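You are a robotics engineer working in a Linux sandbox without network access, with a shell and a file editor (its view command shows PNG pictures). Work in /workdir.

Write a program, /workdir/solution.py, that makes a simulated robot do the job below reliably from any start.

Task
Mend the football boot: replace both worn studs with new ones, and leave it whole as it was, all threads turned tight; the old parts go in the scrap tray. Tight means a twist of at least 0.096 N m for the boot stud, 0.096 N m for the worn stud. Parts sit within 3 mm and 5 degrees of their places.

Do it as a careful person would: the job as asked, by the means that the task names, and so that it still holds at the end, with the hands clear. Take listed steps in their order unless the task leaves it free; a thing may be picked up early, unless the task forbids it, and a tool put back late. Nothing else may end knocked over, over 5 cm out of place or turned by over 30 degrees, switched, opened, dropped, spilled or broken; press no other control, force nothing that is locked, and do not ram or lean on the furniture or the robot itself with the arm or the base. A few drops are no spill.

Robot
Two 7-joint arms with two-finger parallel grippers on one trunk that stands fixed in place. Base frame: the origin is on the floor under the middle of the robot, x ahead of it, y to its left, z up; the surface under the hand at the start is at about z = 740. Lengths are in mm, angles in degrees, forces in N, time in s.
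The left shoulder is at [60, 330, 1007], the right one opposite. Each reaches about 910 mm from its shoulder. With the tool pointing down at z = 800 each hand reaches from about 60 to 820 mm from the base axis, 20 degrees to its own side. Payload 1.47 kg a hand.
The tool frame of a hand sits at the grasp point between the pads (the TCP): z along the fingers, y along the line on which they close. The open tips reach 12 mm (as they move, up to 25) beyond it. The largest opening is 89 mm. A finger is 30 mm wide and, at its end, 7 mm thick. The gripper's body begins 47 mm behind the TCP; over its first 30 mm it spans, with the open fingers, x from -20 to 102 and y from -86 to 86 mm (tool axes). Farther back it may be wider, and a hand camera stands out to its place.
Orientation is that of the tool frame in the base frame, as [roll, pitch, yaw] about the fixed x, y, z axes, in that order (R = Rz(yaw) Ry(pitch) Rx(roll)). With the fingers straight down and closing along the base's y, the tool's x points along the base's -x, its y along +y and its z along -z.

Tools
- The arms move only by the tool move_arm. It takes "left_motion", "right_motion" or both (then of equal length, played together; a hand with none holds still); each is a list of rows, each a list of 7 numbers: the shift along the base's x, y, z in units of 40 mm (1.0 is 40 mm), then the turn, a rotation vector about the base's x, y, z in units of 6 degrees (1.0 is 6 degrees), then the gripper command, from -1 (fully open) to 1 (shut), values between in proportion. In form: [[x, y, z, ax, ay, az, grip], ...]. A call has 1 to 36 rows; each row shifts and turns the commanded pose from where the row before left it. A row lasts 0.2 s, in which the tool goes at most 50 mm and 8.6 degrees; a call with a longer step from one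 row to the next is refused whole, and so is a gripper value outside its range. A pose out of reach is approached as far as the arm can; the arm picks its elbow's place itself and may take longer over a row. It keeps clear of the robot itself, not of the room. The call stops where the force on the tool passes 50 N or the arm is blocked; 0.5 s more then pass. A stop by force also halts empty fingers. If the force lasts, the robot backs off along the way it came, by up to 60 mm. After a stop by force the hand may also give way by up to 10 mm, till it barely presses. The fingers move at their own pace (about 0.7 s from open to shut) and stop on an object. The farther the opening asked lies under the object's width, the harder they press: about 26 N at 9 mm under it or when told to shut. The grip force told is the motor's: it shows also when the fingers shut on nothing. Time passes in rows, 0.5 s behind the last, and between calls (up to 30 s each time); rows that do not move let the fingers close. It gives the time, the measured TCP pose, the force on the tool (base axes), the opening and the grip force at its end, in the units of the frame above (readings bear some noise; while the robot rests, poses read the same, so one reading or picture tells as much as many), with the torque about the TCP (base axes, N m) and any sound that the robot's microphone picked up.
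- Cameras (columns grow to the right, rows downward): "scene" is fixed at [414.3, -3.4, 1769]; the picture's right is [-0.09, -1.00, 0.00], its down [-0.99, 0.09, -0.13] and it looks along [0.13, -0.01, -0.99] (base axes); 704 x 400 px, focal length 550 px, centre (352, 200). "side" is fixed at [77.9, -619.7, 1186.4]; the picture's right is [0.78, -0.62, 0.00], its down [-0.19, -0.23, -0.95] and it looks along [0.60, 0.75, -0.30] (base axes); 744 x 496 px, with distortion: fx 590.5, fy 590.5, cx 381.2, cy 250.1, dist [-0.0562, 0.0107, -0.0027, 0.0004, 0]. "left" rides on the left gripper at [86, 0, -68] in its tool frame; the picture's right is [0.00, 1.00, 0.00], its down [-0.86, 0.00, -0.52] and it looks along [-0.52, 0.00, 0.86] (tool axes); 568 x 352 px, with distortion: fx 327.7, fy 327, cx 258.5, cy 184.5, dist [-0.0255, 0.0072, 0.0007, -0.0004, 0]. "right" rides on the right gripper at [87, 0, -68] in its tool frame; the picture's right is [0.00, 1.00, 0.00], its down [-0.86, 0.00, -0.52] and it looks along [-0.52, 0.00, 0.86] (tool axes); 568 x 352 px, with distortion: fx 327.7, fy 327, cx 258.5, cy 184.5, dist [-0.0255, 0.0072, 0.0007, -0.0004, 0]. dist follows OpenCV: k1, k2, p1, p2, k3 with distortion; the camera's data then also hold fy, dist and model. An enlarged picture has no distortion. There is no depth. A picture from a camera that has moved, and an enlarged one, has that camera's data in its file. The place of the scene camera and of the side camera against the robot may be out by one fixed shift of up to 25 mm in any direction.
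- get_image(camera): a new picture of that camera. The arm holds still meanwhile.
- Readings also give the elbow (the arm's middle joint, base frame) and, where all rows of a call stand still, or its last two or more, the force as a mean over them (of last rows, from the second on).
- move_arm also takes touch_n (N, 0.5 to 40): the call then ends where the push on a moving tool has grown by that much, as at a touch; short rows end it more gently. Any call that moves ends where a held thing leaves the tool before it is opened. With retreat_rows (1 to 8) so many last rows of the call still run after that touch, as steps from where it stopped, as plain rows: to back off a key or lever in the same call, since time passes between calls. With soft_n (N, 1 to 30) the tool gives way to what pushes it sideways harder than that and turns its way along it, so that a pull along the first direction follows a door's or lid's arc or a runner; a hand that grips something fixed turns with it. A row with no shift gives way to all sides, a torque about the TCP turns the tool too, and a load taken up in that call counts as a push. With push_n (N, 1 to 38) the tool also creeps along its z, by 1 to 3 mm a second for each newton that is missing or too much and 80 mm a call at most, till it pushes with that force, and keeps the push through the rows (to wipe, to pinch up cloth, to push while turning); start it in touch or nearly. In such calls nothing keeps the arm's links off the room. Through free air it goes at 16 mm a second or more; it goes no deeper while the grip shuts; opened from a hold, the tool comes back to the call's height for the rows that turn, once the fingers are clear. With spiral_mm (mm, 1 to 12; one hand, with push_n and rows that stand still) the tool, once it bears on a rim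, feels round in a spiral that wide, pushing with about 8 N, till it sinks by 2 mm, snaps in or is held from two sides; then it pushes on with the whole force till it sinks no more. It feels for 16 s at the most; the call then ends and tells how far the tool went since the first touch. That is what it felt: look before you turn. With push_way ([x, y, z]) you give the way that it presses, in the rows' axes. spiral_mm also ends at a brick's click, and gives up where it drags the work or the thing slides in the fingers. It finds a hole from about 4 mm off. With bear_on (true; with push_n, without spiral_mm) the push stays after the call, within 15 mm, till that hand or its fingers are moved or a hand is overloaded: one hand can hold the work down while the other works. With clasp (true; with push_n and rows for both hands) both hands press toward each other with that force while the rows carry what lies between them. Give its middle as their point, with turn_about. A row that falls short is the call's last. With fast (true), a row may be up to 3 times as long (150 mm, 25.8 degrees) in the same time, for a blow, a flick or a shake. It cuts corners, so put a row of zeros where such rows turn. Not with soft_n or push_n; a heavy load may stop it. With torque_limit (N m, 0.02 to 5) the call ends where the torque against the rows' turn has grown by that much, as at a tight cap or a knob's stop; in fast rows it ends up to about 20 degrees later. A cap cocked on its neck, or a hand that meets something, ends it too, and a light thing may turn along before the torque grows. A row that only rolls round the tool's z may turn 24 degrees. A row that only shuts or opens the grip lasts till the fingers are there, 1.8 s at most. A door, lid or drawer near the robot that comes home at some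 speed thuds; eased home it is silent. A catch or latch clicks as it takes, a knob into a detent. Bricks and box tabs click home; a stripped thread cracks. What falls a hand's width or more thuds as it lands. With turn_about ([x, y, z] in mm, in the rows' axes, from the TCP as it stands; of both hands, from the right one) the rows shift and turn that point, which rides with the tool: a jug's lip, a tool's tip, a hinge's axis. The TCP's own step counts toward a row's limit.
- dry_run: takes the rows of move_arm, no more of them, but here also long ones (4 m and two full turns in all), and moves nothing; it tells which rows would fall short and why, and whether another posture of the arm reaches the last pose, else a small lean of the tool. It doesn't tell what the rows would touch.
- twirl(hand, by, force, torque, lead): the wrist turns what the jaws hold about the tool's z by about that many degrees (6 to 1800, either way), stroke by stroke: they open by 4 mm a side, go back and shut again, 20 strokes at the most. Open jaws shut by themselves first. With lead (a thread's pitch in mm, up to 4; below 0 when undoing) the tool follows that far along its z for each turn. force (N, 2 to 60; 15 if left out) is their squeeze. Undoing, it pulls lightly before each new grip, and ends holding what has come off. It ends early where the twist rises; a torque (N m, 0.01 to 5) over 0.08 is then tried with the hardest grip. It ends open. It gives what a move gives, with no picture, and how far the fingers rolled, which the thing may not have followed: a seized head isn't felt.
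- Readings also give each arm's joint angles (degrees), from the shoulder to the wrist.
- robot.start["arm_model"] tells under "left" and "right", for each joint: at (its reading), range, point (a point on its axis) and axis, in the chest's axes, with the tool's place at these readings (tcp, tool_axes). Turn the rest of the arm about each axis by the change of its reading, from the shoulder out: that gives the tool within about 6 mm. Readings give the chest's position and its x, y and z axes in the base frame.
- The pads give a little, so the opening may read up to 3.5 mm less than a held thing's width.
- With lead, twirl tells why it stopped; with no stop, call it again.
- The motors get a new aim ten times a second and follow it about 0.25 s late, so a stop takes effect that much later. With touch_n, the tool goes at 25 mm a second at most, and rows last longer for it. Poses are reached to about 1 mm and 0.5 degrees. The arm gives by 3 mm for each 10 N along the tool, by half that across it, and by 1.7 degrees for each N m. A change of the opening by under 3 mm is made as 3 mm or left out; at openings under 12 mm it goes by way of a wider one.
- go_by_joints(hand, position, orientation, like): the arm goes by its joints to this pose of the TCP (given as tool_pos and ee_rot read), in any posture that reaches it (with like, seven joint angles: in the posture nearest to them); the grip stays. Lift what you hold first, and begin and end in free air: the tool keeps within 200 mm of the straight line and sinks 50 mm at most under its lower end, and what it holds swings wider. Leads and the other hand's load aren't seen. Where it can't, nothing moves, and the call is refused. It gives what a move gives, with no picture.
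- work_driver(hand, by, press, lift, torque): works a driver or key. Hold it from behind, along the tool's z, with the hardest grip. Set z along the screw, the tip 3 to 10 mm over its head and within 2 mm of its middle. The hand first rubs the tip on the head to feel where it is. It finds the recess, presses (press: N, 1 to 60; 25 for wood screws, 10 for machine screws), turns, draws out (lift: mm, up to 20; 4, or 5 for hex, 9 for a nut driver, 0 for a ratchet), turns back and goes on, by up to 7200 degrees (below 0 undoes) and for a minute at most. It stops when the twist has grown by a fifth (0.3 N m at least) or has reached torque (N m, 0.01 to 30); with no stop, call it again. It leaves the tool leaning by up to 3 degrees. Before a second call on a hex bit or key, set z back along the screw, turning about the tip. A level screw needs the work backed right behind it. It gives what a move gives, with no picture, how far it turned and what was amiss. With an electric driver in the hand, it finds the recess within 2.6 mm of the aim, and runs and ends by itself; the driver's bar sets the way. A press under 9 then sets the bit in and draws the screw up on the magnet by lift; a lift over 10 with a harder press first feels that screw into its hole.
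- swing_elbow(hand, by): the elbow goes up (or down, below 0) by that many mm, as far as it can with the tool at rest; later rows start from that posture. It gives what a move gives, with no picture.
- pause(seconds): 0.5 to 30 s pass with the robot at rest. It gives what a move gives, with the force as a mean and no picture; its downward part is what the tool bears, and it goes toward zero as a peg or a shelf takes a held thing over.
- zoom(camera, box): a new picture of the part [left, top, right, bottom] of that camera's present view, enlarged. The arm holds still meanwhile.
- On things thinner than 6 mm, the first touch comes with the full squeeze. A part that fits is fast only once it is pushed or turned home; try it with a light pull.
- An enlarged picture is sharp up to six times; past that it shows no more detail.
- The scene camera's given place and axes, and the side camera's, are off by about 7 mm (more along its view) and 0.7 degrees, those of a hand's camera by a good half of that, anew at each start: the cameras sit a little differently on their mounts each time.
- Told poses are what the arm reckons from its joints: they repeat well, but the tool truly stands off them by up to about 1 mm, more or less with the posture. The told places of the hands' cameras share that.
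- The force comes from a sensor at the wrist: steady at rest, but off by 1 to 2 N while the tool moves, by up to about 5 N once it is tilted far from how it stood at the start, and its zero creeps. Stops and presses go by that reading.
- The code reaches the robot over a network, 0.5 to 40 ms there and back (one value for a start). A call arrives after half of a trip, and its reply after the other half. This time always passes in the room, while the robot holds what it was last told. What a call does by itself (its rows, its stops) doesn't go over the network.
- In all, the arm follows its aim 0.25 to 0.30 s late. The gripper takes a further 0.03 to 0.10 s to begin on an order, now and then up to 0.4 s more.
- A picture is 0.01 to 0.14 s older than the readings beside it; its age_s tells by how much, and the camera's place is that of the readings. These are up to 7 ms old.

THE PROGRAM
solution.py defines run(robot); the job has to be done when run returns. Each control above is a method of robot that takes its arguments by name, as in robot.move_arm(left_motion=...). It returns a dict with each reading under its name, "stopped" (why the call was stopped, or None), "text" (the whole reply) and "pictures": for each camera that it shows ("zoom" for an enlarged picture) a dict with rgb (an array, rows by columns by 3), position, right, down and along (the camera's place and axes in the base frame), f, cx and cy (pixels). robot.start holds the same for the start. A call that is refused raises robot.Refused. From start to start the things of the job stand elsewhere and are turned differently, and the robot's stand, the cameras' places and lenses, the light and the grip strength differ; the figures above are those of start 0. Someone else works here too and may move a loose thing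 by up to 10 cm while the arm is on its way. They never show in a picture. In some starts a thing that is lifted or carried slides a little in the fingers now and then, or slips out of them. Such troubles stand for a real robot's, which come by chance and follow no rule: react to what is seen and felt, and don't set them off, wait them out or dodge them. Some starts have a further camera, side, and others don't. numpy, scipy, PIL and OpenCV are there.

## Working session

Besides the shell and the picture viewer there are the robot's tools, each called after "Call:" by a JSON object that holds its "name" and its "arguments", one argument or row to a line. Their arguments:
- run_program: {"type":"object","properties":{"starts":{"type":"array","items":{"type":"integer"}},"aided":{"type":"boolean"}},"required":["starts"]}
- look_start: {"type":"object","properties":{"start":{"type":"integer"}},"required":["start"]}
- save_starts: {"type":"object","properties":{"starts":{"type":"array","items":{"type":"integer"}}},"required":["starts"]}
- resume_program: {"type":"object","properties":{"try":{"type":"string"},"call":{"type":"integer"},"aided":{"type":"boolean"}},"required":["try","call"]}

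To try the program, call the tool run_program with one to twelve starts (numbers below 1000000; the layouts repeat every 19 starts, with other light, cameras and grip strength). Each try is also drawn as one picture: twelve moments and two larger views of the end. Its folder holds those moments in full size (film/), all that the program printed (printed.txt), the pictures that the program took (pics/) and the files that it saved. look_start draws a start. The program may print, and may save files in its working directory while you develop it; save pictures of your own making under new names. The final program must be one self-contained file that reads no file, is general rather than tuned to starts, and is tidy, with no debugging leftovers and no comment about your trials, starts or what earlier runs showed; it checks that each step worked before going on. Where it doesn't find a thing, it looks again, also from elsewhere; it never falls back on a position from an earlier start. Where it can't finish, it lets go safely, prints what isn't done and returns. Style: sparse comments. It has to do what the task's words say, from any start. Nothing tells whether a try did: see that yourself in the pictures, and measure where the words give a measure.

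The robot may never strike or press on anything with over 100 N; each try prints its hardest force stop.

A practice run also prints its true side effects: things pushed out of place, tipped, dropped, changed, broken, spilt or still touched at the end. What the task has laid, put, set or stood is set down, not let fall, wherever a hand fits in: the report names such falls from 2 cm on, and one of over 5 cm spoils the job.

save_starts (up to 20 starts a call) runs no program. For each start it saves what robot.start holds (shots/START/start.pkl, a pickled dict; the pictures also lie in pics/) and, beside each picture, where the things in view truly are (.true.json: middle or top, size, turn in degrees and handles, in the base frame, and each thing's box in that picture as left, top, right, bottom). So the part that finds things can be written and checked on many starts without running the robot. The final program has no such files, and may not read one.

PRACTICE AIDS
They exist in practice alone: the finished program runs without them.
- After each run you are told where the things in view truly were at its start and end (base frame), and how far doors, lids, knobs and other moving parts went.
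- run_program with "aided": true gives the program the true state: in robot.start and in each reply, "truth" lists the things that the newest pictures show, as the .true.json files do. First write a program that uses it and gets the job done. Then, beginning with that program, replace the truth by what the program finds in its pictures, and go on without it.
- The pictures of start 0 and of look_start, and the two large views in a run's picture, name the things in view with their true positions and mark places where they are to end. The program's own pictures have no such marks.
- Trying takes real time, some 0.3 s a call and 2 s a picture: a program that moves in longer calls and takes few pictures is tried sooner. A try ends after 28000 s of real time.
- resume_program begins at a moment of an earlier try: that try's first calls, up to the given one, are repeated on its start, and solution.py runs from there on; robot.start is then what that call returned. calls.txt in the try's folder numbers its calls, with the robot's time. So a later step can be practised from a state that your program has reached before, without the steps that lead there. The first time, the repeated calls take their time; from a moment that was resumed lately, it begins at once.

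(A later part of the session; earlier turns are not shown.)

Call:
{"name": "run_program", "arguments": {
  "starts": [90,91,92,93,94,95,96,97,98,99,100,101]
}}

```text
start 90: the program ran to its end; ended at 1020 s after 299 calls; force stops 0; side effects: none; picture: runs/029_start90/film.png
truly, at the start (base frame, mm): boot stud middle [511.0, -216.0, 749.0], turned 82.0 degrees; boot stud middle [630.0, 148.0, 899.0], turned -90.0 degrees; boot stud middle [577.0, 23.0, 899.0], turned -90.0 degrees; boot stud middle [628.0, -179.0, 764.0], turned 94.0 degrees; boot stud middle [584.0, -33.0, 899.0], turned -90.0 degrees; boot stud middle [640.0, -33.0, 899.0], turned -90.0 degrees; worn stud middle [587.0, 148.0, 896.0], turned -90.0 degrees; worn stud middle [639.0, 23.0, 896.0], turned -90.0 degrees; scrap tray top [600.0, 339.0, 744.0], turned -82.0 degrees
truly, at the end (base frame, mm): boot stud middle [586.0, 148.0, 899.0], turned 14.0 degrees; boot stud middle [629.0, 148.0, 899.0], turned -90.0 degrees; boot stud middle [577.0, 23.0, 899.0], turned -90.0 degrees; boot stud middle [639.0, 23.0, 899.0], turned -178.0 degrees; boot stud middle [584.0, -33.0, 899.0], turned -90.0 degrees; boot stud middle [640.0, -33.0, 899.0], turned -90.0 degrees; worn stud middle [577.0, 337.0, 753.0], turned 60.0 degrees; worn stud middle [623.0, 342.0, 753.0], turned -100.0 degrees; scrap tray top [601.0, 339.0, 744.0], turned -82.0 degrees; scrap tray middle [601.0, 339.0, 752.0], turned -82.0 degrees; stud block middle [598.0, -181.0, 749.0], turned -86.0 degrees; football boot middle [608.0, 51.0, 816.0], turned -90.0 degrees
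Both studs are replaced and tight; the worn ones lie in the tray.

start 91: the program ran to its end; ended at 1242 s after 415 calls; force stops 0; side effects: none; picture: runs/029_start91/film.png
truly, at the start (base frame, mm): boot stud middle [539.0, -234.0, 748.0], turned 33.0 degrees; boot stud middle [629.0, 148.0, 899.0], turned -90.0 degrees; boot stud middle [577.0, 23.0, 899.0], turned -90.0 degrees; boot stud middle [676.0, -232.0, 748.0], turned -146.0 degrees; boot stud middle [584.0, -33.0, 899.0], turned -90.0 degrees; boot stud middle [640.0, -33.0, 899.0], turned -90.0 degrees; worn stud middle [586.0, 148.0, 896.0], turned -90.0 degrees; worn stud middle [639.0, 23.0, 896.0], turned -90.0 degrees; scrap tray top [594.0, 291.0, 744.0], turned -70.0 degrees; football boot middle [608.0, 51.0, 816.0], turned -90.0 degrees; scrap tray middle [594.0, 291.0, 752.0], turned -70.0 degrees
truly, at the end (base frame, mm): boot stud middle [586.0, 148.0, 899.0], turned -166.0 degrees; boot stud middle [629.0, 148.0, 899.0], turned -90.0 degrees; boot stud middle [577.0, 23.0, 899.0], turned -90.0 degrees; boot stud middle [639.0, 23.0, 899.0], turned 15.0 degrees; boot stud middle [584.0, -33.0, 899.0], turned -90.0 degrees; boot stud middle [640.0, -33.0, 899.0], turned -90.0 degrees; worn stud middle [570.0, 280.0, 753.0], turned -99.0 degrees; worn stud middle [617.0, 297.0, 753.0], turned -100.0 degrees; scrap tray top [594.0, 291.0, 744.0], turned -70.0 degrees; scrap tray middle [594.0, 291.0, 752.0], turned -70.0 degrees; stud block middle [608.0, -180.0, 749.0], turned -90.0 degrees; football boot middle [608.0, 51.0, 816.0], turned -90.0 degrees
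Setback: the stud is no longer where it was
Both studs are replaced and tight; the worn ones lie in the tray.

start 92: the program ran to its end; ended at 1234 s after 484 calls; force stops 0; side effects: none; picture: runs/029_start92/film.png
truly, at the start (base frame, mm): boot stud middle [620.0, -197.0, 749.0], turned -10.0 degrees; boot stud middle [629.0, 98.0, 899.0], turned -90.0 degrees; boot stud middle [577.0, -27.0, 899.0], turned -90.0 degrees; boot stud middle [656.0, -259.0, 764.0], turned 88.0 degrees; boot stud middle [584.0, -83.0, 899.0], turned -90.0 degrees; boot stud middle [640.0, -83.0, 899.0], turned -90.0 degrees; worn stud middle [586.0, 98.0, 896.0], turned -90.0 degrees; worn stud middle [639.0, -27.0, 896.0], turned -90.0 degrees; scrap tray top [608.0, 211.0, 744.0], turned -85.0 degrees
truly, at the end (base frame, mm): boot stud middle [452.0, -65.0, 748.0], turned -162.0 degrees; boot stud middle [629.0, 98.0, 899.0], turned -90.0 degrees; boot stud middle [577.0, -27.0, 899.0], turned -90.0 degrees; boot stud middle [639.0, -27.0, 899.0], turned 179.0 degrees; boot stud middle [584.0, -83.0, 899.0], turned -90.0 degrees; boot stud middle [640.0, -83.0, 899.0], turned -90.0 degrees; worn stud middle [632.0, 210.0, 753.0], turned -102.0 degrees; worn stud middle [586.0, 208.0, 753.0], turned 150.0 degrees; scrap tray top [609.0, 210.0, 744.0], turned -85.0 degrees; stud block middle [626.0, -258.0, 749.0], turned -92.0 degrees; scrap tray middle [609.0, 210.0, 752.0], turned -85.0 degrees; football boot middle [608.0, 1.0, 816.0], turned -90.0 degrees
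Setback: the stud is no longer where it was
Setback: go_by_joints was refused: it found no way there; nothing moved
Setback: go_by_joints was refused: it found no way there; nothing moved
Setback: the left hand did not arrive: it fell short
Setback: the left hand did not arrive: it fell short
Setback: go_by_joints was refused: it found no way there; nothing moved
Setback: go_by_joints was refused: it found no way there; nothing moved
Setback: the left hand did not arrive: it fell short
Setback: go_by_joints was refused: it found no way there; nothing moved
Not done: 0 worn studs to scrap, 1 new studs to fit.

start 93: the program ran to its end; ended at 1279 s after 436 calls; force stops 0; side effects: none; picture: runs/029_start93/film.png
truly, at the start (base frame, mm): boot stud middle [575.0, -265.0, 764.0], turned 104.0 degrees; boot stud middle [629.0, 98.0, 899.0], turned -90.0 degrees; boot stud middle [577.0, -27.0, 899.0], turned -90.0 degrees; boot stud middle [569.0, -187.0, 748.0], turned -97.0 degrees; boot stud middle [584.0, -83.0, 899.0], turned -90.0 degrees; boot stud middle [640.0, -83.0, 899.0], turned -90.0 degrees; worn stud middle [586.0, 98.0, 896.0], turned -90.0 degrees; worn stud middle [639.0, -27.0, 896.0], turned -90.0 degrees; scrap tray top [649.0, 251.0, 744.0], turned -64.0 degrees; football boot middle [608.0, 1.0, 816.0], turned -90.0 degrees
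truly, at the end (base frame, mm): boot stud middle [639.0, -27.0, 899.0], turned -164.0 degrees; boot stud middle [629.0, 98.0, 899.0], turned -90.0 degrees; boot stud middle [577.0, -27.0, 899.0], turned -90.0 degrees; boot stud middle [586.0, 98.0, 899.0], turned 163.0 degrees; boot stud middle [584.0, -83.0, 899.0], turned -90.0 degrees; boot stud middle [640.0, -83.0, 899.0], turned -90.0 degrees; worn stud middle [629.0, 242.0, 753.0], turned 98.0 degrees; worn stud middle [670.0, 261.0, 753.0], turned -90.0 degrees; scrap tray top [651.0, 251.0, 744.0], turned -64.0 degrees; stud block middle [604.0, -258.0, 749.0], turned -76.0 degrees; scrap tray middle [651.0, 251.0, 752.0], turned -64.0 degrees; football boot middle [608.0, 1.0, 816.0], turned -90.0 degrees
Setback: a stud slipped from the left hand
Setback: a stud slipped from the left hand
Both studs are replaced and tight; the worn ones lie in the tray.

start 94: the program ran to its end; ended at 1312 s after 459 calls; force stops 0; side effects: none; picture: runs/029_start94/film.png
truly, at the start (base frame, mm): boot stud middle [581.0, -375.0, 749.0], turned -174.0 degrees; boot stud middle [680.0, -2.0, 899.0], turned -90.0 degrees; boot stud middle [627.0, -127.0, 899.0], turned -90.0 degrees; boot stud middle [637.0, -282.0, 749.0], turned -10.0 degrees; boot stud middle [634.0, -183.0, 899.0], turned -90.0 degrees; boot stud middle [690.0, -183.0, 899.0], turned -90.0 degrees; worn stud middle [637.0, -2.0, 896.0], turned -90.0 degrees; worn stud middle [689.0, -127.0, 896.0], turned -90.0 degrees; scrap tray top [660.0, 195.0, 744.0], turned -111.0 degrees; football boot middle [658.0, -99.0, 816.0], turned -90.0 degrees
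truly, at the end (base frame, mm): boot stud middle [689.0, -127.0, 899.0], turned -60.0 degrees; boot stud middle [679.0, -2.0, 899.0], turned -90.0 degrees; boot stud middle [627.0, -127.0, 899.0], turned -90.0 degrees; boot stud middle [636.0, -2.0, 899.0], turned -2.0 degrees; boot stud middle [634.0, -183.0, 899.0], turned -90.0 degrees; boot stud middle [690.0, -183.0, 899.0], turned -90.0 degrees; worn stud middle [683.0, 186.0, 753.0], turned 40.0 degrees; worn stud middle [639.0, 203.0, 752.0], turned -122.0 degrees; scrap tray top [661.0, 195.0, 744.0], turned -111.0 degrees; stud block middle [667.0, -337.0, 749.0], turned -98.0 degrees; football boot middle [658.0, -99.0, 816.0], turned -90.0 degrees; scrap tray middle [661.0, 195.0, 752.0], turned -111.0 degrees
Setback: the stud is no longer where it was
Both studs are replaced and tight; the worn ones lie in the tray.

start 95: the program ran to its end; ended at 1140 s after 399 calls; force stops 0; side effects: none; picture: runs/029_start95/film.png
truly, at the start (base frame, mm): boot stud middle [647.0, -283.0, 749.0], turned -146.0 degrees; boot stud middle [629.0, 98.0, 899.0], turned -90.0 degrees; boot stud middle [577.0, -27.0, 899.0], turned -90.0 degrees; boot stud middle [638.0, -168.0, 748.0], turned -4.0 degrees; boot stud middle [584.0, -83.0, 899.0], turned -90.0 degrees; boot stud middle [640.0, -83.0, 899.0], turned -90.0 degrees; worn stud middle [586.0, 98.0, 896.0], turned -90.0 degrees; worn stud middle [639.0, -27.0, 896.0], turned -90.0 degrees; scrap tray top [635.0, 245.0, 744.0], turned -120.0 degrees
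truly, at the end (base frame, mm): boot stud middle [639.0, -27.0, 899.0], turned -61.0 degrees; boot stud middle [630.0, 98.0, 899.0], turned -90.0 degrees; boot stud middle [577.0, -27.0, 899.0], turned -90.0 degrees; boot stud middle [587.0, 98.0, 899.0], turned 4.0 degrees; boot stud middle [584.0, -83.0, 899.0], turned -90.0 degrees; boot stud middle [640.0, -83.0, 899.0], turned -90.0 degrees; worn stud middle [654.0, 232.0, 753.0], turned -161.0 degrees; worn stud middle [612.0, 257.0, 753.0], turned -151.0 degrees; scrap tray top [635.0, 245.0, 744.0], turned -120.0 degrees; stud block middle [619.0, -227.0, 749.0], turned -94.0 degrees; scrap tray middle [635.0, 245.0, 752.0], turned -120.0 degrees; football boot middle [608.0, 1.0, 816.0], turned -90.0 degrees
Both studs are replaced and tight; the worn ones lie in the tray.

start 96: the program ran to its end; ended at 1333 s after 457 calls; force stops 0; side effects: none; picture: runs/029_start96/film.png
truly, at the start (base frame, mm): boot stud middle [712.0, -246.0, 749.0], turned -73.0 degrees; boot stud middle [679.0, 48.0, 899.0], turned -90.0 degrees; boot stud middle [627.0, -77.0, 899.0], turned -90.0 degrees; boot stud middle [581.0, -288.0, 748.0], turned -119.0 degrees; boot stud middle [634.0, -133.0, 899.0], turned -90.0 degrees; boot stud middle [690.0, -133.0, 899.0], turned -90.0 degrees; worn stud middle [636.0, 48.0, 896.0], turned -90.0 degrees; worn stud middle [689.0, -77.0, 896.0], turned -90.0 degrees; scrap tray top [649.0, 202.0, 744.0], turned -91.0 degrees; football boot middle [658.0, -49.0, 816.0], turned -90.0 degrees
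truly, at the end (base frame, mm): boot stud middle [636.0, 48.0, 899.0], turned 60.0 degrees; boot stud middle [679.0, 48.0, 899.0], turned -90.0 degrees; boot stud middle [627.0, -77.0, 899.0], turned -90.0 degrees; boot stud middle [689.0, -77.0, 899.0], turned 152.0 degrees; boot stud middle [634.0, -133.0, 899.0], turned -90.0 degrees; boot stud middle [690.0, -133.0, 899.0], turned -90.0 degrees; worn stud middle [623.0, 200.0, 753.0], turned -120.0 degrees; worn stud middle [671.0, 200.0, 753.0], turned -52.0 degrees; scrap tray top [649.0, 202.0, 744.0], turned -91.0 degrees; stud block middle [661.0, -295.0, 749.0], turned -102.0 degrees; scrap tray middle [649.0, 202.0, 752.0], turned -91.0 degrees; football boot middle [658.0, -49.0, 816.0], turned -90.0 degrees
Both studs are replaced and tight; the worn ones lie in the tray.

start 97: the program ran to its end; ended at 1026 s after 306 calls; force stops 0; side effects: none; picture: runs/029_start97/film.png
truly, at the start (base frame, mm): boot stud middle [572.0, -234.0, 764.0], turned 96.0 degrees; boot stud middle [629.0, 98.0, 899.0], turned -90.0 degrees; boot stud middle [577.0, -27.0, 899.0], turned -90.0 degrees; boot stud middle [688.0, -192.0, 749.0], turned 51.0 degrees; boot stud middle [584.0, -83.0, 899.0], turned -90.0 degrees; boot stud middle [640.0, -83.0, 899.0], turned -90.0 degrees; worn stud middle [586.0, 98.0, 896.0], turned -90.0 degrees; worn stud middle [639.0, -27.0, 896.0], turned -90.0 degrees; scrap tray top [634.0, 242.0, 744.0], turned -98.0 degrees; stud block middle [602.0, -231.0, 749.0], turned -84.0 degrees; football boot middle [608.0, 1.0, 816.0], turned -90.0 degrees
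truly, at the end (base frame, mm): boot stud middle [639.0, -27.0, 899.0], turned -178.0 degrees; boot stud middle [629.0, 98.0, 899.0], turned -90.0 degrees; boot stud middle [577.0, -27.0, 899.0], turned -90.0 degrees; boot stud middle [586.0, 98.0, 899.0], turned -178.0 degrees; boot stud middle [584.0, -83.0, 899.0], turned -90.0 degrees; boot stud middle [640.0, -83.0, 899.0], turned -90.0 degrees; worn stud middle [613.0, 244.0, 753.0], turned 58.0 degrees; worn stud middle [660.0, 237.0, 753.0], turned 50.0 degrees; scrap tray top [635.0, 242.0, 744.0], turned -98.0 degrees; stud block middle [602.0, -231.0, 749.0], turned -84.0 degrees; scrap tray middle [635.0, 242.0, 752.0], turned -98.0 degrees; football boot middle [608.0, 1.0, 816.0], turned -90.0 degrees
Both studs are replaced and tight; the worn ones lie in the tray.

start 98: the program ran to its end; ended at 1168 s after 353 calls; force stops 0; side effects: none; picture: runs/029_start98/film.png
truly, at the start (base frame, mm): boot stud middle [628.0, -230.0, 764.0], turned 90.0 degrees; boot stud middle [679.0, 98.0, 899.0], turned -90.0 degrees; boot stud middle [627.0, -27.0, 899.0], turned -90.0 degrees; boot stud middle [728.0, -197.0, 751.0], turned -164.0 degrees; boot stud middle [634.0, -83.0, 899.0], turned -90.0 degrees; boot stud middle [690.0, -83.0, 899.0], turned -90.0 degrees; worn stud middle [636.0, 98.0, 896.0], turned -90.0 degrees; worn stud middle [689.0, -27.0, 896.0], turned -90.0 degrees; scrap tray top [722.0, 261.0, 744.0], turned -94.0 degrees
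truly, at the end (base frame, mm): boot stud middle [689.0, -27.0, 899.0], turned 0.0 degrees; boot stud middle [680.0, 98.0, 899.0], turned -90.0 degrees; boot stud middle [627.0, -27.0, 899.0], turned -90.0 degrees; boot stud middle [637.0, 98.0, 899.0], turned -75.0 degrees; boot stud middle [634.0, -83.0, 899.0], turned -90.0 degrees; boot stud middle [690.0, -83.0, 899.0], turned -90.0 degrees; worn stud middle [700.0, 261.0, 753.0], turned 60.0 degrees; worn stud middle [747.0, 260.0, 753.0], turned -150.0 degrees; scrap tray top [722.0, 261.0, 744.0], turned -94.0 degrees; stud block middle [658.0, -230.0, 749.0], turned -90.0 degrees; scrap tray middle [722.0, 261.0, 752.0], turned -94.0 degrees; football boot middle [658.0, 1.0, 816.0], turned -90.0 degrees
Both studs are replaced and tight; the worn ones lie in the tray.

start 99: the program ran to its end; ended at 1183 s after 372 calls; force stops 0; side effects: none; picture: runs/029_start99/film.png
truly, at the start (base frame, mm): boot stud middle [587.0, -300.0, 751.0], turned 58.0 degrees; boot stud middle [629.0, 98.0, 899.0], turned -90.0 degrees; boot stud middle [577.0, -27.0, 899.0], turned -90.0 degrees; boot stud middle [629.0, -196.0, 749.0], turned -174.0 degrees; boot stud middle [584.0, -83.0, 899.0], turned -90.0 degrees; boot stud middle [640.0, -83.0, 899.0], turned -90.0 degrees; worn stud middle [586.0, 98.0, 896.0], turned -90.0 degrees; worn stud middle [639.0, -27.0, 896.0], turned -90.0 degrees; scrap tray top [668.0, 209.0, 744.0], turned -92.0 degrees
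truly, at the end (base frame, mm): boot stud middle [639.0, -27.0, 899.0], turned 138.0 degrees; boot stud middle [629.0, 98.0, 899.0], turned -90.0 degrees; boot stud middle [577.0, -27.0, 899.0], turned -90.0 degrees; boot stud middle [586.0, 98.0, 899.0], turned -167.0 degrees; boot stud middle [584.0, -83.0, 899.0], turned -90.0 degrees; boot stud middle [640.0, -83.0, 899.0], turned -90.0 degrees; worn stud middle [647.0, 208.0, 753.0], turned 58.0 degrees; worn stud middle [692.0, 207.0, 753.0], turned -110.0 degrees; scrap tray top [669.0, 209.0, 744.0], turned -92.0 degrees; stud block middle [600.0, -256.0, 749.0], turned -78.0 degrees; scrap tray middle [669.0, 209.0, 752.0], turned -92.0 degrees; football boot middle [608.0, 1.0, 816.0], turned -90.0 degrees
Setback: the stud is no longer where it was
Both studs are replaced and tight; the worn ones lie in the tray.

start 100: the program ran to its end; ended at 1311 s after 462 calls; force stops 0; side effects: none; picture: runs/029_start100/film.png
truly, at the start (base frame, mm): boot stud middle [597.0, -199.0, 749.0], turned -155.0 degrees; boot stud middle [679.0, 48.0, 899.0], turned -90.0 degrees; boot stud middle [627.0, -77.0, 899.0], turned -90.0 degrees; boot stud middle [743.0, -298.0, 749.0], turned -57.0 degrees; boot stud middle [634.0, -133.0, 899.0], turned -90.0 degrees; boot stud middle [690.0, -133.0, 899.0], turned -90.0 degrees; worn stud middle [636.0, 48.0, 896.0], turned -90.0 degrees; worn stud middle [689.0, -77.0, 896.0], turned -90.0 degrees; scrap tray top [689.0, 226.0, 744.0], turned -68.0 degrees; football boot middle [658.0, -49.0, 816.0], turned -90.0 degrees
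truly, at the end (base frame, mm): boot stud middle [689.0, -77.0, 899.0], turned -74.0 degrees; boot stud middle [679.0, 48.0, 899.0], turned -90.0 degrees; boot stud middle [627.0, -77.0, 899.0], turned -90.0 degrees; boot stud middle [636.0, 48.0, 899.0], turned -60.0 degrees; boot stud middle [634.0, -133.0, 899.0], turned -90.0 degrees; boot stud middle [690.0, -133.0, 899.0], turned -90.0 degrees; worn stud middle [672.0, 217.0, 753.0], turned 81.0 degrees; worn stud middle [713.0, 233.0, 753.0], turned -30.0 degrees; scrap tray top [691.0, 226.0, 744.0], turned -68.0 degrees; stud block middle [658.0, -279.0, 749.0], turned -89.0 degrees; scrap tray middle [691.0, 226.0, 752.0], turned -68.0 degrees; football boot middle [658.0, -49.0, 816.0], turned -90.0 degrees
Both studs are replaced and tight; the worn ones lie in the tray.

start 101: the program ran to its end; ended at 1356 s after 464 calls; force stops 0; side effects: none; picture: runs/029_start101/film.png
truly, at the start (base frame, mm): boot stud middle [638.0, -243.0, 749.0], turned -155.0 degrees; boot stud middle [679.0, 148.0, 899.0], turned -90.0 degrees; boot stud middle [627.0, 23.0, 899.0], turned -90.0 degrees; boot stud middle [688.0, -184.0, 764.0], turned 91.0 degrees; boot stud middle [634.0, -33.0, 899.0], turned -90.0 degrees; boot stud middle [690.0, -33.0, 899.0], turned -90.0 degrees; worn stud middle [636.0, 148.0, 896.0], turned -90.0 degrees; worn stud middle [689.0, 23.0, 896.0], turned -90.0 degrees; scrap tray top [634.0, 314.0, 744.0], turned -109.0 degrees
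truly, at the end (base frame, mm): boot stud middle [636.0, 148.0, 899.0], turned -127.0 degrees; boot stud middle [679.0, 148.0, 899.0], turned -90.0 degrees; boot stud middle [627.0, 23.0, 899.0], turned -90.0 degrees; boot stud middle [689.0, 23.0, 899.0], turned -60.0 degrees; boot stud middle [634.0, -33.0, 899.0], turned -90.0 degrees; boot stud middle [690.0, -33.0, 899.0], turned -90.0 degrees; worn stud middle [669.0, 298.0, 753.0], turned 91.0 degrees; worn stud middle [610.0, 321.0, 753.0], turned -140.0 degrees; scrap tray top [634.0, 314.0, 744.0], turned -109.0 degrees; scrap tray middle [634.0, 314.0, 752.0], turned -109.0 degrees; stud block middle [658.0, -185.0, 749.0], turned -89.0 degrees; football boot middle [658.0, 51.0, 816.0], turned -90.0 degrees
Setback: a stud slipped from the left hand
Setback: the stud is no longer where it was
Setback: the stud is no longer where it was
Setback: the stud is no longer where it was
Setback: a stud slipped from the right hand
Both studs are replaced and tight; the worn ones lie in the tray.
```

```bash
cd /workdir && n=$(grep -n "REFUSED" runs/029_start92/log.txt | head -1 | cut -d: -f1) && sed -n "$((n-42)),$((n+50))p" runs/029_start92/log.txt | cut -c1-250
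```

```text
[236 t809]     move_ r [609.8, -307.8, 1016.2] e [-0.1, -0.6, 0.2] g 30.0 F [-0.2, 0.5, -0.6] q [6, 14, -4, 91, 1, 75, 97]    
[237 t810]     go_by r [617.6, -201.0, 830.1] e [0.1, -0.1, 0.1] g 30.0 F [-0.4, 0.4, -0.3] q [13, 28, -1, 104, 4, 48, 110] [1, 0, -1, 0, 1, 0, -1]   
[238 t812]     move_ r [618.1, -199.7, 802.6] e [0.4, -0.2, 0.5] g 30.0 F [-0.1, 0.6, 0.0] q [13, 30, -1, 104, 5, 44, 109]    
[239 t812]   search o068_new (606.2 -178.7 757.9|tilt 179.4 hd 30 x 34) m 0.17 near [618.3, -196.6, 749.0] 
[239 t812]   IDENT r known None None
[239 t812] ! SETBACK in pick_loose the stud is no longer where it was
[239 t812] ! SETBACK in fetch_new the stud is no longer where it was
[239 t812] ! SETBACK in next_step the stud is no longer where it was
[240 t814]     move_ r [616.9, -201.4, 829.4] e [-0.8, -0.3, -0.6] g 30.0 F [-0.2, 0.6, -0.5] q [13, 28, -1, 104, 4, 47, 109]    
[241 t820]     go_by r [469.5, -289.9, 1090.0] e [-0.5, 0.1, 0.0] g 30.0 F [-0.5, 0.4, -0.6] q [5, -13, 0, 110, 0, 82, -154] [0, 0, 0, 0, 0, 0, 0]   
[242 t822]     go_by l [450.5, 171.0, 1100.3] e [0.5, 1.0, 0.3] g 31.9 F [-0.1, 0.1, -0.3] q [22, -11, 0, 107, 0, 84, -158] [0, 0, 0, 0, 0, 0, 0]   
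[244 t823]     move_ l [450.6, 170.8, 1100.3] e [0.1, -0.2, 0.0] g 31.9 F [0.1, 0.5, -0.2] q [22, -11, 0, 107, 0, 84, -158]    
[245 t825]     go_by l [470.0, 288.7, 1090.0] e [0.0, -1.3, 0.0] g 31.9 F [0.2, 0.1, -0.2] q [6, -13, 0, 110, 0, 82, -154] [1, 0, 0, 0, 0, 0, 0]   
[246 t827]     go_by r [450.0, -171.2, 1100.3] e [0.0, -1.2, 0.3] g 30.0 F [-0.3, 0.5, -0.5] q [22, -11, 0, 107, 0, 84, -158] [0, 0, 0, 0, 0, 0, 0]   
[248 t827]   search o069_tray (608.9 210.8 0.4|tilt 0.0 hd -161 x 5) m 0.92 near [613.7, 213.7, 752.0] 
[249 t827]   search o070_block (628.1 -256.2 -0.3|tilt 0.0 hd -30 x 178) m 0.79 near [626.9, -257.1, 752.0] 
[250 t827] = survey boot 608 3 0 tray 609 211 5 block 628 -256 178 card 740 121 -4
[251 t832]     move_ r [449.9, -170.8, 1100.3] e [-0.1, 0.4, 0.0] g 30.0 F [-0.4, 0.4, -0.6] q [22, -11, 0, 107, 0, 84, -158]    
[252 t833]     go_by r [470.1, -290.6, 1089.9] e [0.1, -0.6, -0.1] g 30.0 F [-0.4, 0.4, -0.7] q [6, -13, 0, 110, 0, 83, -155] [0, 0, 0, 0, 0, 0, 0]   
[253 t835]     move_ l [470.2, 289.0, 1090.0] e [0.2, 0.3, 0.0] g 31.9 F [-0.2, -0.2, -0.3] q [6, -13, 0, 110, 0, 82, -154]    
[254 t837]     go_by l [573.2, 74.0, 1056.8] e [0.2, 1.0, 0.8] g 31.9 F [-0.1, -0.1, -0.4] q [25, 20, 2, 77, 0, 84, -153] [-2, 0, 2, 0, 0, 0, 1]   
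[255 t837]   search o071_new (580.5 97.6 892.2|tilt 4.9 hd -138 x 22) m 0.37 near [586.5, 100.0, 900.4] 
[255 t837]   search o072_socket (587.3 98.1 893.2|tilt 0.0 hd -164 x 0) m 0.85 near [586.5, 100.0, 892.4] 
[255 t837] > next_step
[255 t837] > fetch_new
[255 t837] > find_loose 1
[256 t839]     move_ l [573.2, 73.9, 1056.6] e [0.0, -0.1, -0.2] g 31.9 F [-0.1, -0.2, -0.4] q [25, 20, 2, 77, -1, 84, -153]    
[257 t842]     go_by l [470.5, 289.6, 1089.8] e [0.5, -0.4, -0.2] g 31.9 F [-0.2, 0.3, -0.2] q [6, -13, -1, 110, 0, 82, -154] [1, 0, -1, 0, 0, 0, 0]   
[258 t843]     go_by r [450.2, -170.8, 1099.5] e [0.2, -0.8, -0.5] g 30.0 F [-0.4, 0.2, -0.5] q [22, -11, 0, 107, 0, 84, -158] [0, 0, 0, 0, 0, 0, 0]   
[260 t843]   search o073_new (562.2 -189.5 750.2|tilt 105.3 hd 28 x -153) m 0.65 near [570.0, -186.0, 749.0] 
[260 t843]   IDENT r first (562.2 -189.5 750.2|tilt 105.3 hd 28 x -153) views [0.65]
[260 t843] > confirm (562.2 -189.5 750.2|tilt 105.3 hd 28 x -153)
[261 t847]     move_ r [450.2, -170.7, 1099.6] e [0.0, 0.1, 0.1] g 30.0 F [-0.6, 0.5, -0.7] q [22, -11, 0, 107, 0, 84, -158]    
[262 t853]     go_by r [557.0, -297.9, 1015.8] e [-0.2, -0.5, -0.2] g 30.0 F [-0.3, 0.6, -0.6] q [6, 4, -2, 104, 0, 72, 98] [2, 0, -2, 0, 0, 0, 0]   
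[263 t853]   search o074_new (559.1 -188.8 750.5|tilt 106.2 hd 27 x -154) m 0.68 near [565.6, -187.6, 749.0] 
[263 t853]   IDENT r known (559.1 -188.8 750.5|tilt 106.2 hd 27 x -154) views [0.65, 0.68]
[263 t853]   plan left (560.8 -187.9 767.5|tilt 174.0 hd 27 x -153) gap 32 cost 10.5 fits False grip (3.7 0.0 16.7|tilt 67.8 hd 180 x 0) 0.4s
[263 t853]   plan right (560.8 -187.9 767.5|tilt 174.0 hd 27 x -153) gap 32 cost 11.0 fits False grip (3.7 0.0 16.7|tilt 67.8 hd 180 x 0) 0.5s
[263 t853] > pick_loose left (559.1 -188.8 750.5|tilt 106.2 hd 27 x -154)
[263 t853]   plan left (560.8 -187.9 767.5|tilt 174.0 hd 27 x -153) gap 32 cost 10.5 fits False grip (3.7 0.0 16.7|tilt 67.8 hd 180 x 0) 0.7s
[264 t857]     move_ l [470.1, 290.1, 1090.2] e [0.1, 0.1, 0.2] g 31.9 F [0.3, 0.1, -0.4] q [6, -13, -1, 110, 0, 82, -154]    
[265 t863]     go_by r [470.2, -289.6, 1090.0] e [0.2, 0.4, 0.0] g 30.0 F [-0.4, 0.4, -0.6] q [6, -13, 0, 110, 0, 82, -154] [0, 0, 0, 0, 0, 0, 0]   
[266 t863] REFUSED go_by_joints {'hand': 'left', 'position': [537.5935110808406, -196.76889143853572, 995.7905126749981], 'like': [49.84216149938317, 51.36194735108788, 0.0, 38.14069028634049, -6.085170780547628, 83.11912074736148, -102.9122350833908
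[266 t863] ! SETBACK in pick_loose go_by_joints was refused: it found no way there; nothing moved
[266 t863] ! SETBACK in fetch_new go_by_joints was refused: it found no way there; nothing moved
[266 t863] ! SETBACK in next_step go_by_joints was refused: it found no way there; nothing moved
[267 t864]     go_by l [450.0, 169.8, 1099.9] e [0.0, -0.2, -0.1] g 31.9 F [0.0, -0.2, -0.1] q [22, -11, 0, 107, 0, 84, -158] [0, 0, 0, 0, 0, 0, 0]   
[269 t866]     go_by l [470.0, 290.6, 1089.7] e [0.0, 0.6, -0.3] g 31.9 F [0.2, 0.2, -0.2] q [6, -13, -1, 110, 0, 83, -154] [1, 0, -1, 0, 0, 0, 0]   
[270 t868]     go_by r [450.0, -171.1, 1099.7] e [0.0, -1.1, -0.3] g 30.0 F [-0.3, 0.2, -0.7] q [22, -11, 0, 107, 0, 84, -158] [0, 0, 0, 0, 0, 0, 0]   
[272 t868]   search o075_tray (608.8 211.6 0.3|tilt 0.0 hd -165 x 5) m 0.92 near [613.7, 213.7, 752.0] 
[273 t868]   search o076_block (627.9 -256.3 -0.3|tilt 0.0 hd 34 x 178) m 0.78 near [625.9, -257.1, 752.0] 
[274 t868] = survey boot 608 3 0 tray 609 212 5 block 628 -256 178 card 740 121 -4
[275 t873]     move_ r [450.0, -171.0, 1099.8] e [0.0, 0.1, 0.1] g 30.0 F [-0.4, 0.3, -0.8] q [22, -11, 0, 107, 0, 84, -158]    
[276 t874]     go_by r [469.9, -290.1, 1090.3] e [-0.1, -0.1, 0.3] g 30.0 F [-0.6, 0.4, -0.5] q [6, -13, 0, 110, 0, 83, -154] [1, 0, 0, 0, 0, 0, 0]   
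[277 t875]     move_ l [470.1, 290.2, 1089.9] e [0.1, -0.4, 0.2] g 31.9 F [0.0, 0.1, -0.1] q [6, -13, -1, 110, 0, 83, -154]    
[278 t877]     go_by l [573.7, 73.7, 1055.0] e [0.7, 0.7, -1.0] g 31.9 F [0.0, 0.2, -0.3] q [25, 20, 2, 77, -1, 83, -153] [-2, 0, 2, 0, -1, 0, 0]   
[279 t877]   search o077_new (580.2 97.7 892.3|tilt 5.1 hd -144 x 21) m 0.38 near [586.5, 100.0, 900.4] 
[279 t877]   search o078_socket (586.9 98.2 893.2|tilt 0.0 hd -176 x 0) m 0.85 near [586.5, 100.0, 892.4] 
[279 t877] > next_step
[279 t877] > fetch_new
[279 t877] > find_loose 1
[280 t879]     move_ l [573.5, 73.5, 1054.9] e [-0.2, -0.2, -0.1] g 31.9 F [0.2, 0.2, 0.0] q [25, 20, 2, 77, -1, 83, -153]    
[281 t881]     go_by l [470.3, 289.9, 1089.7] e [0.3, -0.1, -0.3] g 31.9 F [0.3, 0.3, -0.4] q [6, -13, -1, 110, 0, 82, -154] [1, 0, -1, 0, 0, 0, 0]   
[282 t882]     go_by r [450.1, -168.9, 1099.9] e [0.1, 1.1, -0.1] g 30.0 F [-0.4, 0.5, -0.8] q [22, -11, 0, 106, 0, 84, -158] [0, 0, 0, 0, 0, 0, 0]   
[284 t882]   search o079_new (562.5 -189.8 750.2|tilt 105.8 hd 28 x -153) m 0.65 near [570.0, -186.0, 749.0] 
[284 t882]   IDENT r first (562.5 -189.8 750.2|tilt 105.8 hd 28 x -153) views [0.65]
[284 t882] > confirm (562.5 -189.8 750.2|tilt 105.8 hd 28 x -153)
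[285 t885]     move_ r [450.3, -168.9, 1100.0] e [0.2, 0.0, 0.1] g 30.0 F [-0.4, 0.5, -0.7] q [22, -11, 0, 106, 0, 84, -158]    
[286 t891]     go_by r [556.6, -297.3, 1015.6] e [0.3, 0.3, -0.4] g 30.0 F [-0.6, 0.5, -0.4] q [6, 4, -2, 104, 0, 72, 99] [2, 0, -2, 0, 0, 0, 0]   
[287 t891]   search o080_new (559.3 -188.3 750.4|tilt 106.0 hd 27 x -154) m 0.68 near [565.9, -188.0, 749.0] 
[287 t891]   IDENT r known (559.3 -188.2 750.3|tilt 106.0 hd 27 x -154) views [0.65, 0.68]
[287 t891]   plan left (561.0 -187.4 767.5|tilt 174.0 hd 27 x -153) gap 32 cost 12.6 fits False grip (3.7 0.0 17.0|tilt 68.0 hd -180 x 0) 0.7s
[287 t891]   plan right (561.0 -187.4 767.5|tilt 174.0 hd 27 x -153) gap 32 cost 13.0 fits False grip (3.7 0.0 17.0|tilt 68.0 hd -180 x 0) 0.7s
[287 t891] > pick_loose left (559.3 -188.2 750.3|tilt 106.0 hd 27 x -154)
[287 t891]   plan left (561.0 -187.4 767.5|tilt 174.0 hd 27 x -153) gap 32 cost 12.6 fits False grip (3.7 0.0 17.0|tilt 68.0 hd -180 x 0) 0.8s
[288 t896]     move_ l [469.7, 289.9, 1090.1] e [-0.3, -0.1, 0.1] g 31.9 F [0.2, -0.1, -0.3] q [6, -13, -1, 110, 0, 82, -154]    
[289 t902]     go_by r [470.0, -289.7, 1090.5] e [0.0, 0.3, 0.5] g 30.0 F [-0.3, 0.3, -0.8] q [9, -13, -3, 110, -1, 82, -154] [3, 0, -3, 0, -1, 0, 1]   
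[290 t902] REFUSED go_by_joints {'hand': 'left', 'position': [537.7716487583679, -196.2430085499346, 995.7904906682681], 'like': [49.802199402527236, 51.18113380909156, 0.0, 38.458608730572166, -6.086752317962862, 82.98309656591937, -102.903252234607
[290 t902] ! SETBACK in pick_loose go_by_joints was refused: it found no way there; nothing moved
[290 t902] ! SETBACK in fetch_new go_by_joints was refused: it found no way there; nothing moved
[290 t902] ! SETBACK in next_step go_by_joints was refused: it found no way there; nothing moved
[291 t903]     go_by l [449.8, 168.8, 1099.9] e [-0.2, -1.2, -0.1] g 31.9 F [-0.5, -0.1, -0.5] q [22, -11, 0, 106, 0, 84, -157] [0, 0, 0, 0, 0, 0, 0]   
[293 t904]     move_ l [449.9, 168.9, 1100.3] e [0.1, 0.1, 0.4] g 31.9 F [0.3, 0.0, -0.3] q [22, -11, 0, 106, 0, 84, -158]    
[294 t906]     go_by l [469.9, 289.8, 1090.2] e [-0.1, -0.2, 0.2] g 31.9 F [0.0, -0.1, -0.2] q [6, -13, -1, 110, 0, 83, -154] [1, 0, -1, 0, 0, 0, 0]   
[295 t907]     go_by r [449.5, -169.4, 1099.7] e [-0.5, 0.6, -0.3] g 30.0 F [-0.6, 0.3, -0.7] q [22, -11, 0, 107, 0, 84, -158] [0, 0, 0, 0, 0, 0, 0]   
[297 t907]   search o081_tray (608.8 212.3 0.5|tilt 0.0 hd -153 x 5) m 0.91 near [613.7, 213.7, 752.0] 
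[298 t907]   search o082_block (628.2 -256.1 -0.2|tilt 0.0 hd 128 x 178) m 0.78 near [626.9, -257.1, 752.0] 
[299 t907] = survey boot 608 3 0 tray 609 212 5 block 628 -256 178 card 740 120 -4
[300 t912]     move_ r [449.4, -169.5, 1099.9] e [-0.1, -0.1, 0.2] g 30.0 F [-0.5, 0.2, -0.6] q [22, -11, 0, 107, 0, 84, -158]    
[301 t913]     go_by r [470.4, -290.9, 1089.7] e [0.4, -0.9, -0.3] g 30.0 F [-0.3, 0.5, -0.7] q [6, -13, 0, 110, 0, 83, -155] [0, 0, 0, 0, 0, 0, 0]   
[302 t915]     go_by l [572.9, 74.1, 1056.3] e [-0.1, 1.1, 0.3] g 31.9 F [0.1, -0.2, -0.2] q [25, 20, 2, 76, 0, 84, -153] [-2, 0, 2, 0, 0, 0, 0]   
[303 t915]   search o083_new (580.2 97.7 892.2|tilt 5.4 hd -142 x 23) m 0.37 near [586.5, 100.0, 900.4] 
[303 t915]   search o084_socket (587.1 98.4 893.1|tilt 0.0 hd -134 x 0) m 0.85 near [586.5, 100.0, 892.4] 
```

```bash
cd /workdir && grep -E "SETBACK in (pick|insert|set_d)|REFUSED|> pick|> put|  plan" runs/029_start92/log.txt | sed -n '8,$p' | cut -c1-200 | tail -48; grep -B2 "SETBACK in pick_loose the left hand did not" runs/029_start92/log.txt | cut -c1-330; echo; grep -h REFUSED runs/02[3-9]*/log.txt | cut -c1-170
```

```text
[263 t853]   plan left (560.8 -187.9 767.5|tilt 174.0 hd 27 x -153) gap 32 cost 10.5 fits False grip (3.7 0.0 16.7|tilt 67.8 hd 180 x 0) 0.7s
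[266 t863] REFUSED go_by_joints {'hand': 'left', 'position': [537.5935110808406, -196.76889143853572, 995.7905126749981], 'like': [49.84216149938317, 51.36194735108788, 0.0, 38.14069028634049, -6.0851
[266 t863] ! SETBACK in pick_loose go_by_joints was refused: it found no way there; nothing moved
[287 t891]   plan left (561.0 -187.4 767.5|tilt 174.0 hd 27 x -153) gap 32 cost 12.6 fits False grip (3.7 0.0 17.0|tilt 68.0 hd -180 x 0) 0.7s
[287 t891]   plan right (561.0 -187.4 767.5|tilt 174.0 hd 27 x -153) gap 32 cost 13.0 fits False grip (3.7 0.0 17.0|tilt 68.0 hd -180 x 0) 0.7s
[287 t891] > pick_loose left (559.3 -188.2 750.3|tilt 106.0 hd 27 x -154)
[287 t891]   plan left (561.0 -187.4 767.5|tilt 174.0 hd 27 x -153) gap 32 cost 12.6 fits False grip (3.7 0.0 17.0|tilt 68.0 hd -180 x 0) 0.8s
[290 t902] REFUSED go_by_joints {'hand': 'left', 'position': [537.7716487583679, -196.2430085499346, 995.7904906682681], 'like': [49.802199402527236, 51.18113380909156, 0.0, 38.458608730572166, -6.086
[290 t902] ! SETBACK in pick_loose go_by_joints was refused: it found no way there; nothing moved
[311 t928]   plan left (564.6 -186.0 770.0|tilt 156.0 hd 27 x -153) gap 32 cost 12.9 fits False grip (13.1 0.0 15.6|tilt 50.2 hd 180 x 0) 0.8s
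[311 t928]   plan right (561.4 -187.6 767.5|tilt 174.0 hd 27 x -153) gap 32 cost 15.0 fits False grip (3.7 0.0 16.8|tilt 68.2 hd 180 x 0) 1.3s
[311 t928] > pick_loose left (559.6 -188.5 750.4|tilt 105.8 hd 27 x -154)
[311 t928]   plan left (564.6 -186.0 770.0|tilt 156.0 hd 27 x -153) gap 32 cost 12.9 fits False grip (13.1 0.0 15.6|tilt 50.2 hd 180 x 0) 0.8s
[316 t944] ! SETBACK in pick_loose the left hand did not arrive: it fell short
[335 t972]   plan left (563.0 -186.9 770.3|tilt 150.0 hd 27 x 27) gap 32 cost 14.1 fits False grip (-13.8 0.0 15.1|tilt 44.2 hd -0 x -180) 1.0s
[335 t972]   plan right (560.8 -188.0 767.5|tilt 174.0 hd 27 x -153) gap 32 cost 15.0 fits False grip (3.7 0.0 16.9|tilt 68.2 hd 180 x 1) 1.2s
[335 t972] > pick_loose left (559.1 -188.9 750.3|tilt 105.8 hd 27 x -154)
[335 t972]   plan left (563.0 -186.9 770.3|tilt 150.0 hd 27 x 27) gap 32 cost 14.1 fits False grip (-13.8 0.0 15.1|tilt 44.2 hd -0 x -180) 1.0s
[341 t992] ! SETBACK in pick_loose the left hand did not arrive: it fell short
[362 t1023]   plan left (559.5 -188.7 770.1|tilt 138.0 hd 27 x -153) gap 32 cost 14.3 fits False grip (13.2 0.0 14.6|tilt 32.6 hd 180 x 0) 1.0s
[362 t1023]   plan right (561.2 -187.8 767.5|tilt 174.0 hd 27 x -153) gap 32 cost 15.0 fits False grip (3.7 0.0 16.8|tilt 68.6 hd 180 x 1) 1.1s
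[362 t1023] > pick_loose left (559.5 -188.7 750.4|tilt 105.4 hd 27 x -154)
[362 t1023]   plan left (559.5 -188.7 770.1|tilt 138.0 hd 27 x -153) gap 32 cost 14.3 fits False grip (13.2 0.0 14.6|tilt 32.6 hd 180 x 0) 1.9s
[366 t1036] REFUSED go_by_joints {'hand': 'left', 'position': [466.7586211930143, -236.04798887148198, 830.0], 'like': [54.32221043381094, 56.48076822789875, 0.0, 54.15799385510621, 0.0007160435361299
[366 t1036] ! SETBACK in pick_loose go_by_joints was refused: it found no way there; nothing moved
[386 t1061]   plan left (560.9 -187.4 767.5|tilt 174.0 hd 27 x -153) gap 32 cost 14.6 fits False grip (3.7 0.0 17.0|tilt 68.5 hd 180 x 1) 1.1s
[386 t1061]   plan right (560.9 -187.4 767.5|tilt 174.0 hd 27 x -153) gap 32 cost 15.0 fits False grip (3.7 0.0 17.0|tilt 68.5 hd 180 x 1) 1.2s
[386 t1061] > pick_loose left (559.1 -188.2 750.2|tilt 105.5 hd 27 x -155)
[386 t1061]   plan left (560.9 -187.4 767.5|tilt 174.0 hd 27 x -153) gap 32 cost 14.6 fits False grip (3.7 0.0 17.0|tilt 68.5 hd 180 x 1) 2.5s
[389 t1072] REFUSED go_by_joints {'hand': 'left', 'position': [537.7243044422402, -196.3567751675135, 995.7922079744139], 'like': [49.81611210173929, 51.32975857261431, 0.0, 38.18589425977683, -6.0944
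[389 t1072] ! SETBACK in pick_loose go_by_joints was refused: it found no way there; nothing moved
[410 t1100]   plan left (565.2 -185.9 770.1|tilt 156.0 hd 27 x -153) gap 32 cost 14.9 fits False grip (14.1 -0.0 15.4|tilt 50.2 hd 180 x -0) 1.3s
[410 t1100]   plan right (565.9 -189.0 768.1|tilt 171.0 hd 117 x -63) gap 36 cost 15.4 fits False grip (-0.3 5.8 18.1|tilt 74.4 hd -87 x 61) 1.4s
[410 t1100] > pick_loose left (559.4 -188.8 750.3|tilt 105.8 hd 27 x -153)
[410 t1100]   plan left (565.2 -185.9 770.1|tilt 156.0 hd 27 x -153) gap 32 cost 14.9 fits False grip (14.1 -0.0 15.4|tilt 50.2 hd 180 x -0) 1.2s
[415 t1118] ! SETBACK in pick_loose the left hand did not arrive: it fell short
[436 t1145]   plan left (557.0 -189.6 769.4|tilt 132.0 hd 27 x 27) gap 32 cost 15.4 fits False grip (-12.8 -0.0 14.4|tilt 26.0 hd -0 x -180) 1.9s
[436 t1145]   plan right (565.5 -188.8 768.1|tilt 171.0 hd 117 x -63) gap 36 cost 15.4 fits False grip (-0.3 5.8 18.1|tilt 74.2 hd -87 x 61) 1.4s
[436 t1145] > pick_loose left (558.9 -188.6 750.3|tilt 106.0 hd 27 x -153)
[436 t1145]   plan left (557.0 -189.6 769.4|tilt 132.0 hd 27 x 27) gap 32 cost 15.4 fits False grip (-12.8 -0.0 14.4|tilt 26.0 hd -0 x -180) 1.3s
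[440 t1161] REFUSED go_by_joints {'hand': 'left', 'position': [447.10022046537915, -244.98064190993796, 830.0], 'like': [56.08735022921675, 55.11622674373132, 0.0, 56.58977302948881, 0.000646293151334
[440 t1161] ! SETBACK in pick_loose go_by_joints was refused: it found no way there; nothing moved
[462 t1191]   plan left (559.4 -188.8 769.8|tilt 138.0 hd 27 x -153) gap 32 cost 16.3 fits False grip (13.1 0.0 14.6|tilt 32.0 hd -180 x -0) 1.8s
[462 t1191]   plan right (566.0 -189.0 768.1|tilt 171.0 hd 117 x -63) gap 36 cost 15.4 fits False grip (-0.3 5.8 18.2|tilt 74.2 hd -87 x 61) 1.5s
[462 t1191] > pick_loose right (559.4 -188.8 750.2|tilt 106.0 hd 27 x -153)
[462 t1191]   plan right (566.0 -189.0 768.1|tilt 171.0 hd 117 x -63) gap 36 cost 15.4 fits False grip (-0.3 5.8 18.2|tilt 74.2 hd -87 x 61) 1.4s
[466 t1201]   plan right (566.3 -191.1 768.1|tilt 171.0 hd 117 x -63) gap 36 cost 15.0 fits False grip (-0.3 5.8 17.9|tilt 74.5 hd -87 x 62) 1.4s
[473 t1211] > put_on_table right
[315 t943]     go_by l [513.8, -212.2, 830.1] e [0.2, -0.3, 0.1] g 31.9 F [-0.1, -0.4, -0.2] q [50, 60, 0, 47, 0, 72, -103] [0, 0, 0, 0, 0, 0, 0]   
[316 t944]     move_ l [521.8, -207.8, 830.6] e [-19.0, -9.7, 0.6] g 31.9 F [-0.4, -0.1, -0.4] q [53, 58, -3, 51, -4, 69, -100]    left hand out of reach, approached as far as the arm can: row 2 (row 2: the arm would meet the other arm; short by 6.0 mm and 5.0 degrees)
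[316 t944] ! SETBACK in pick_loose the left hand did not arrive: it fell short
--
[340 t991]     go_by l [498.8, -219.6, 829.7] e [-0.1, -0.1, -0.3] g 31.9 F [-0.1, 0.0, -0.4] q [52, 59, -2, 49, 1, 72, 78] [1, 0, -2, -1, 1, 1, -1]   
[341 t992]     move_ l [500.9, -218.0, 830.5] e [-31.4, -15.5, 0.5] g 31.9 F [-0.2, -0.2, -0.4] q [53, 58, -2, 51, 0, 70, 78]    left hand out of reach, approached as far as the arm can: row 1 (row 1: the arm would meet the other arm; short by 5.0 mm and 4.0 degrees)
[341 t992] ! SETBACK in pick_loose the left hand did not arrive: it fell short
--
[414 t1116]     go_by l [513.8, -211.8, 830.7] e [-0.3, -0.2, 0.7] g 31.9 F [0.0, 0.2, -0.7] q [50, 60, 0, 47, 0, 72, -103] [0, 0, 0, 0, 0, 0, 0]   
[415 t1118]     move_ l [522.3, -207.3, 829.8] e [-19.1, -9.5, -0.2] g 31.9 F [0.0, 0.2, -0.5] q [53, 58, -4, 52, -4, 69, -100]    left hand out of reach, approached as far as the arm can: row 3 (row 3: the arm would meet the other arm; short by 6.0 mm and 5.0 degrees)
[415 t1118] ! SETBACK in pick_loose the left hand did not arrive: it fell short

[466 t1198] REFUSED go_by_joints {'hand': 'left', 'position': [475.78946404328417, -239.24756327701505, 930.9847706754774], 'like': [53.882382770203264, 55.9807787725625,
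[266 t863] REFUSED go_by_joints {'hand': 'left', 'position': [537.5935110808406, -196.76889143853572, 995.7905126749981], 'like': [49.84216149938317, 51.36194735108788, 0
[290 t902] REFUSED go_by_joints {'hand': 'left', 'position': [537.7716487583679, -196.2430085499346, 995.7904906682681], 'like': [49.802199402527236, 51.18113380909156, 0
[366 t1036] REFUSED go_by_joints {'hand': 'left', 'position': [466.7586211930143, -236.04798887148198, 830.0], 'like': [54.32221043381094, 56.48076822789875, 0.0, 54.1579
[389 t1072] REFUSED go_by_joints {'hand': 'left', 'position': [537.7243044422402, -196.3567751675135, 995.7922079744139], 'like': [49.81611210173929, 51.32975857261431, 0
[440 t1161] REFUSED go_by_joints {'hand': 'left', 'position': [447.10022046537915, -244.98064190993796, 830.0], 'like': [56.08735022921675, 55.11622674373132, 0.0, 56.589
```

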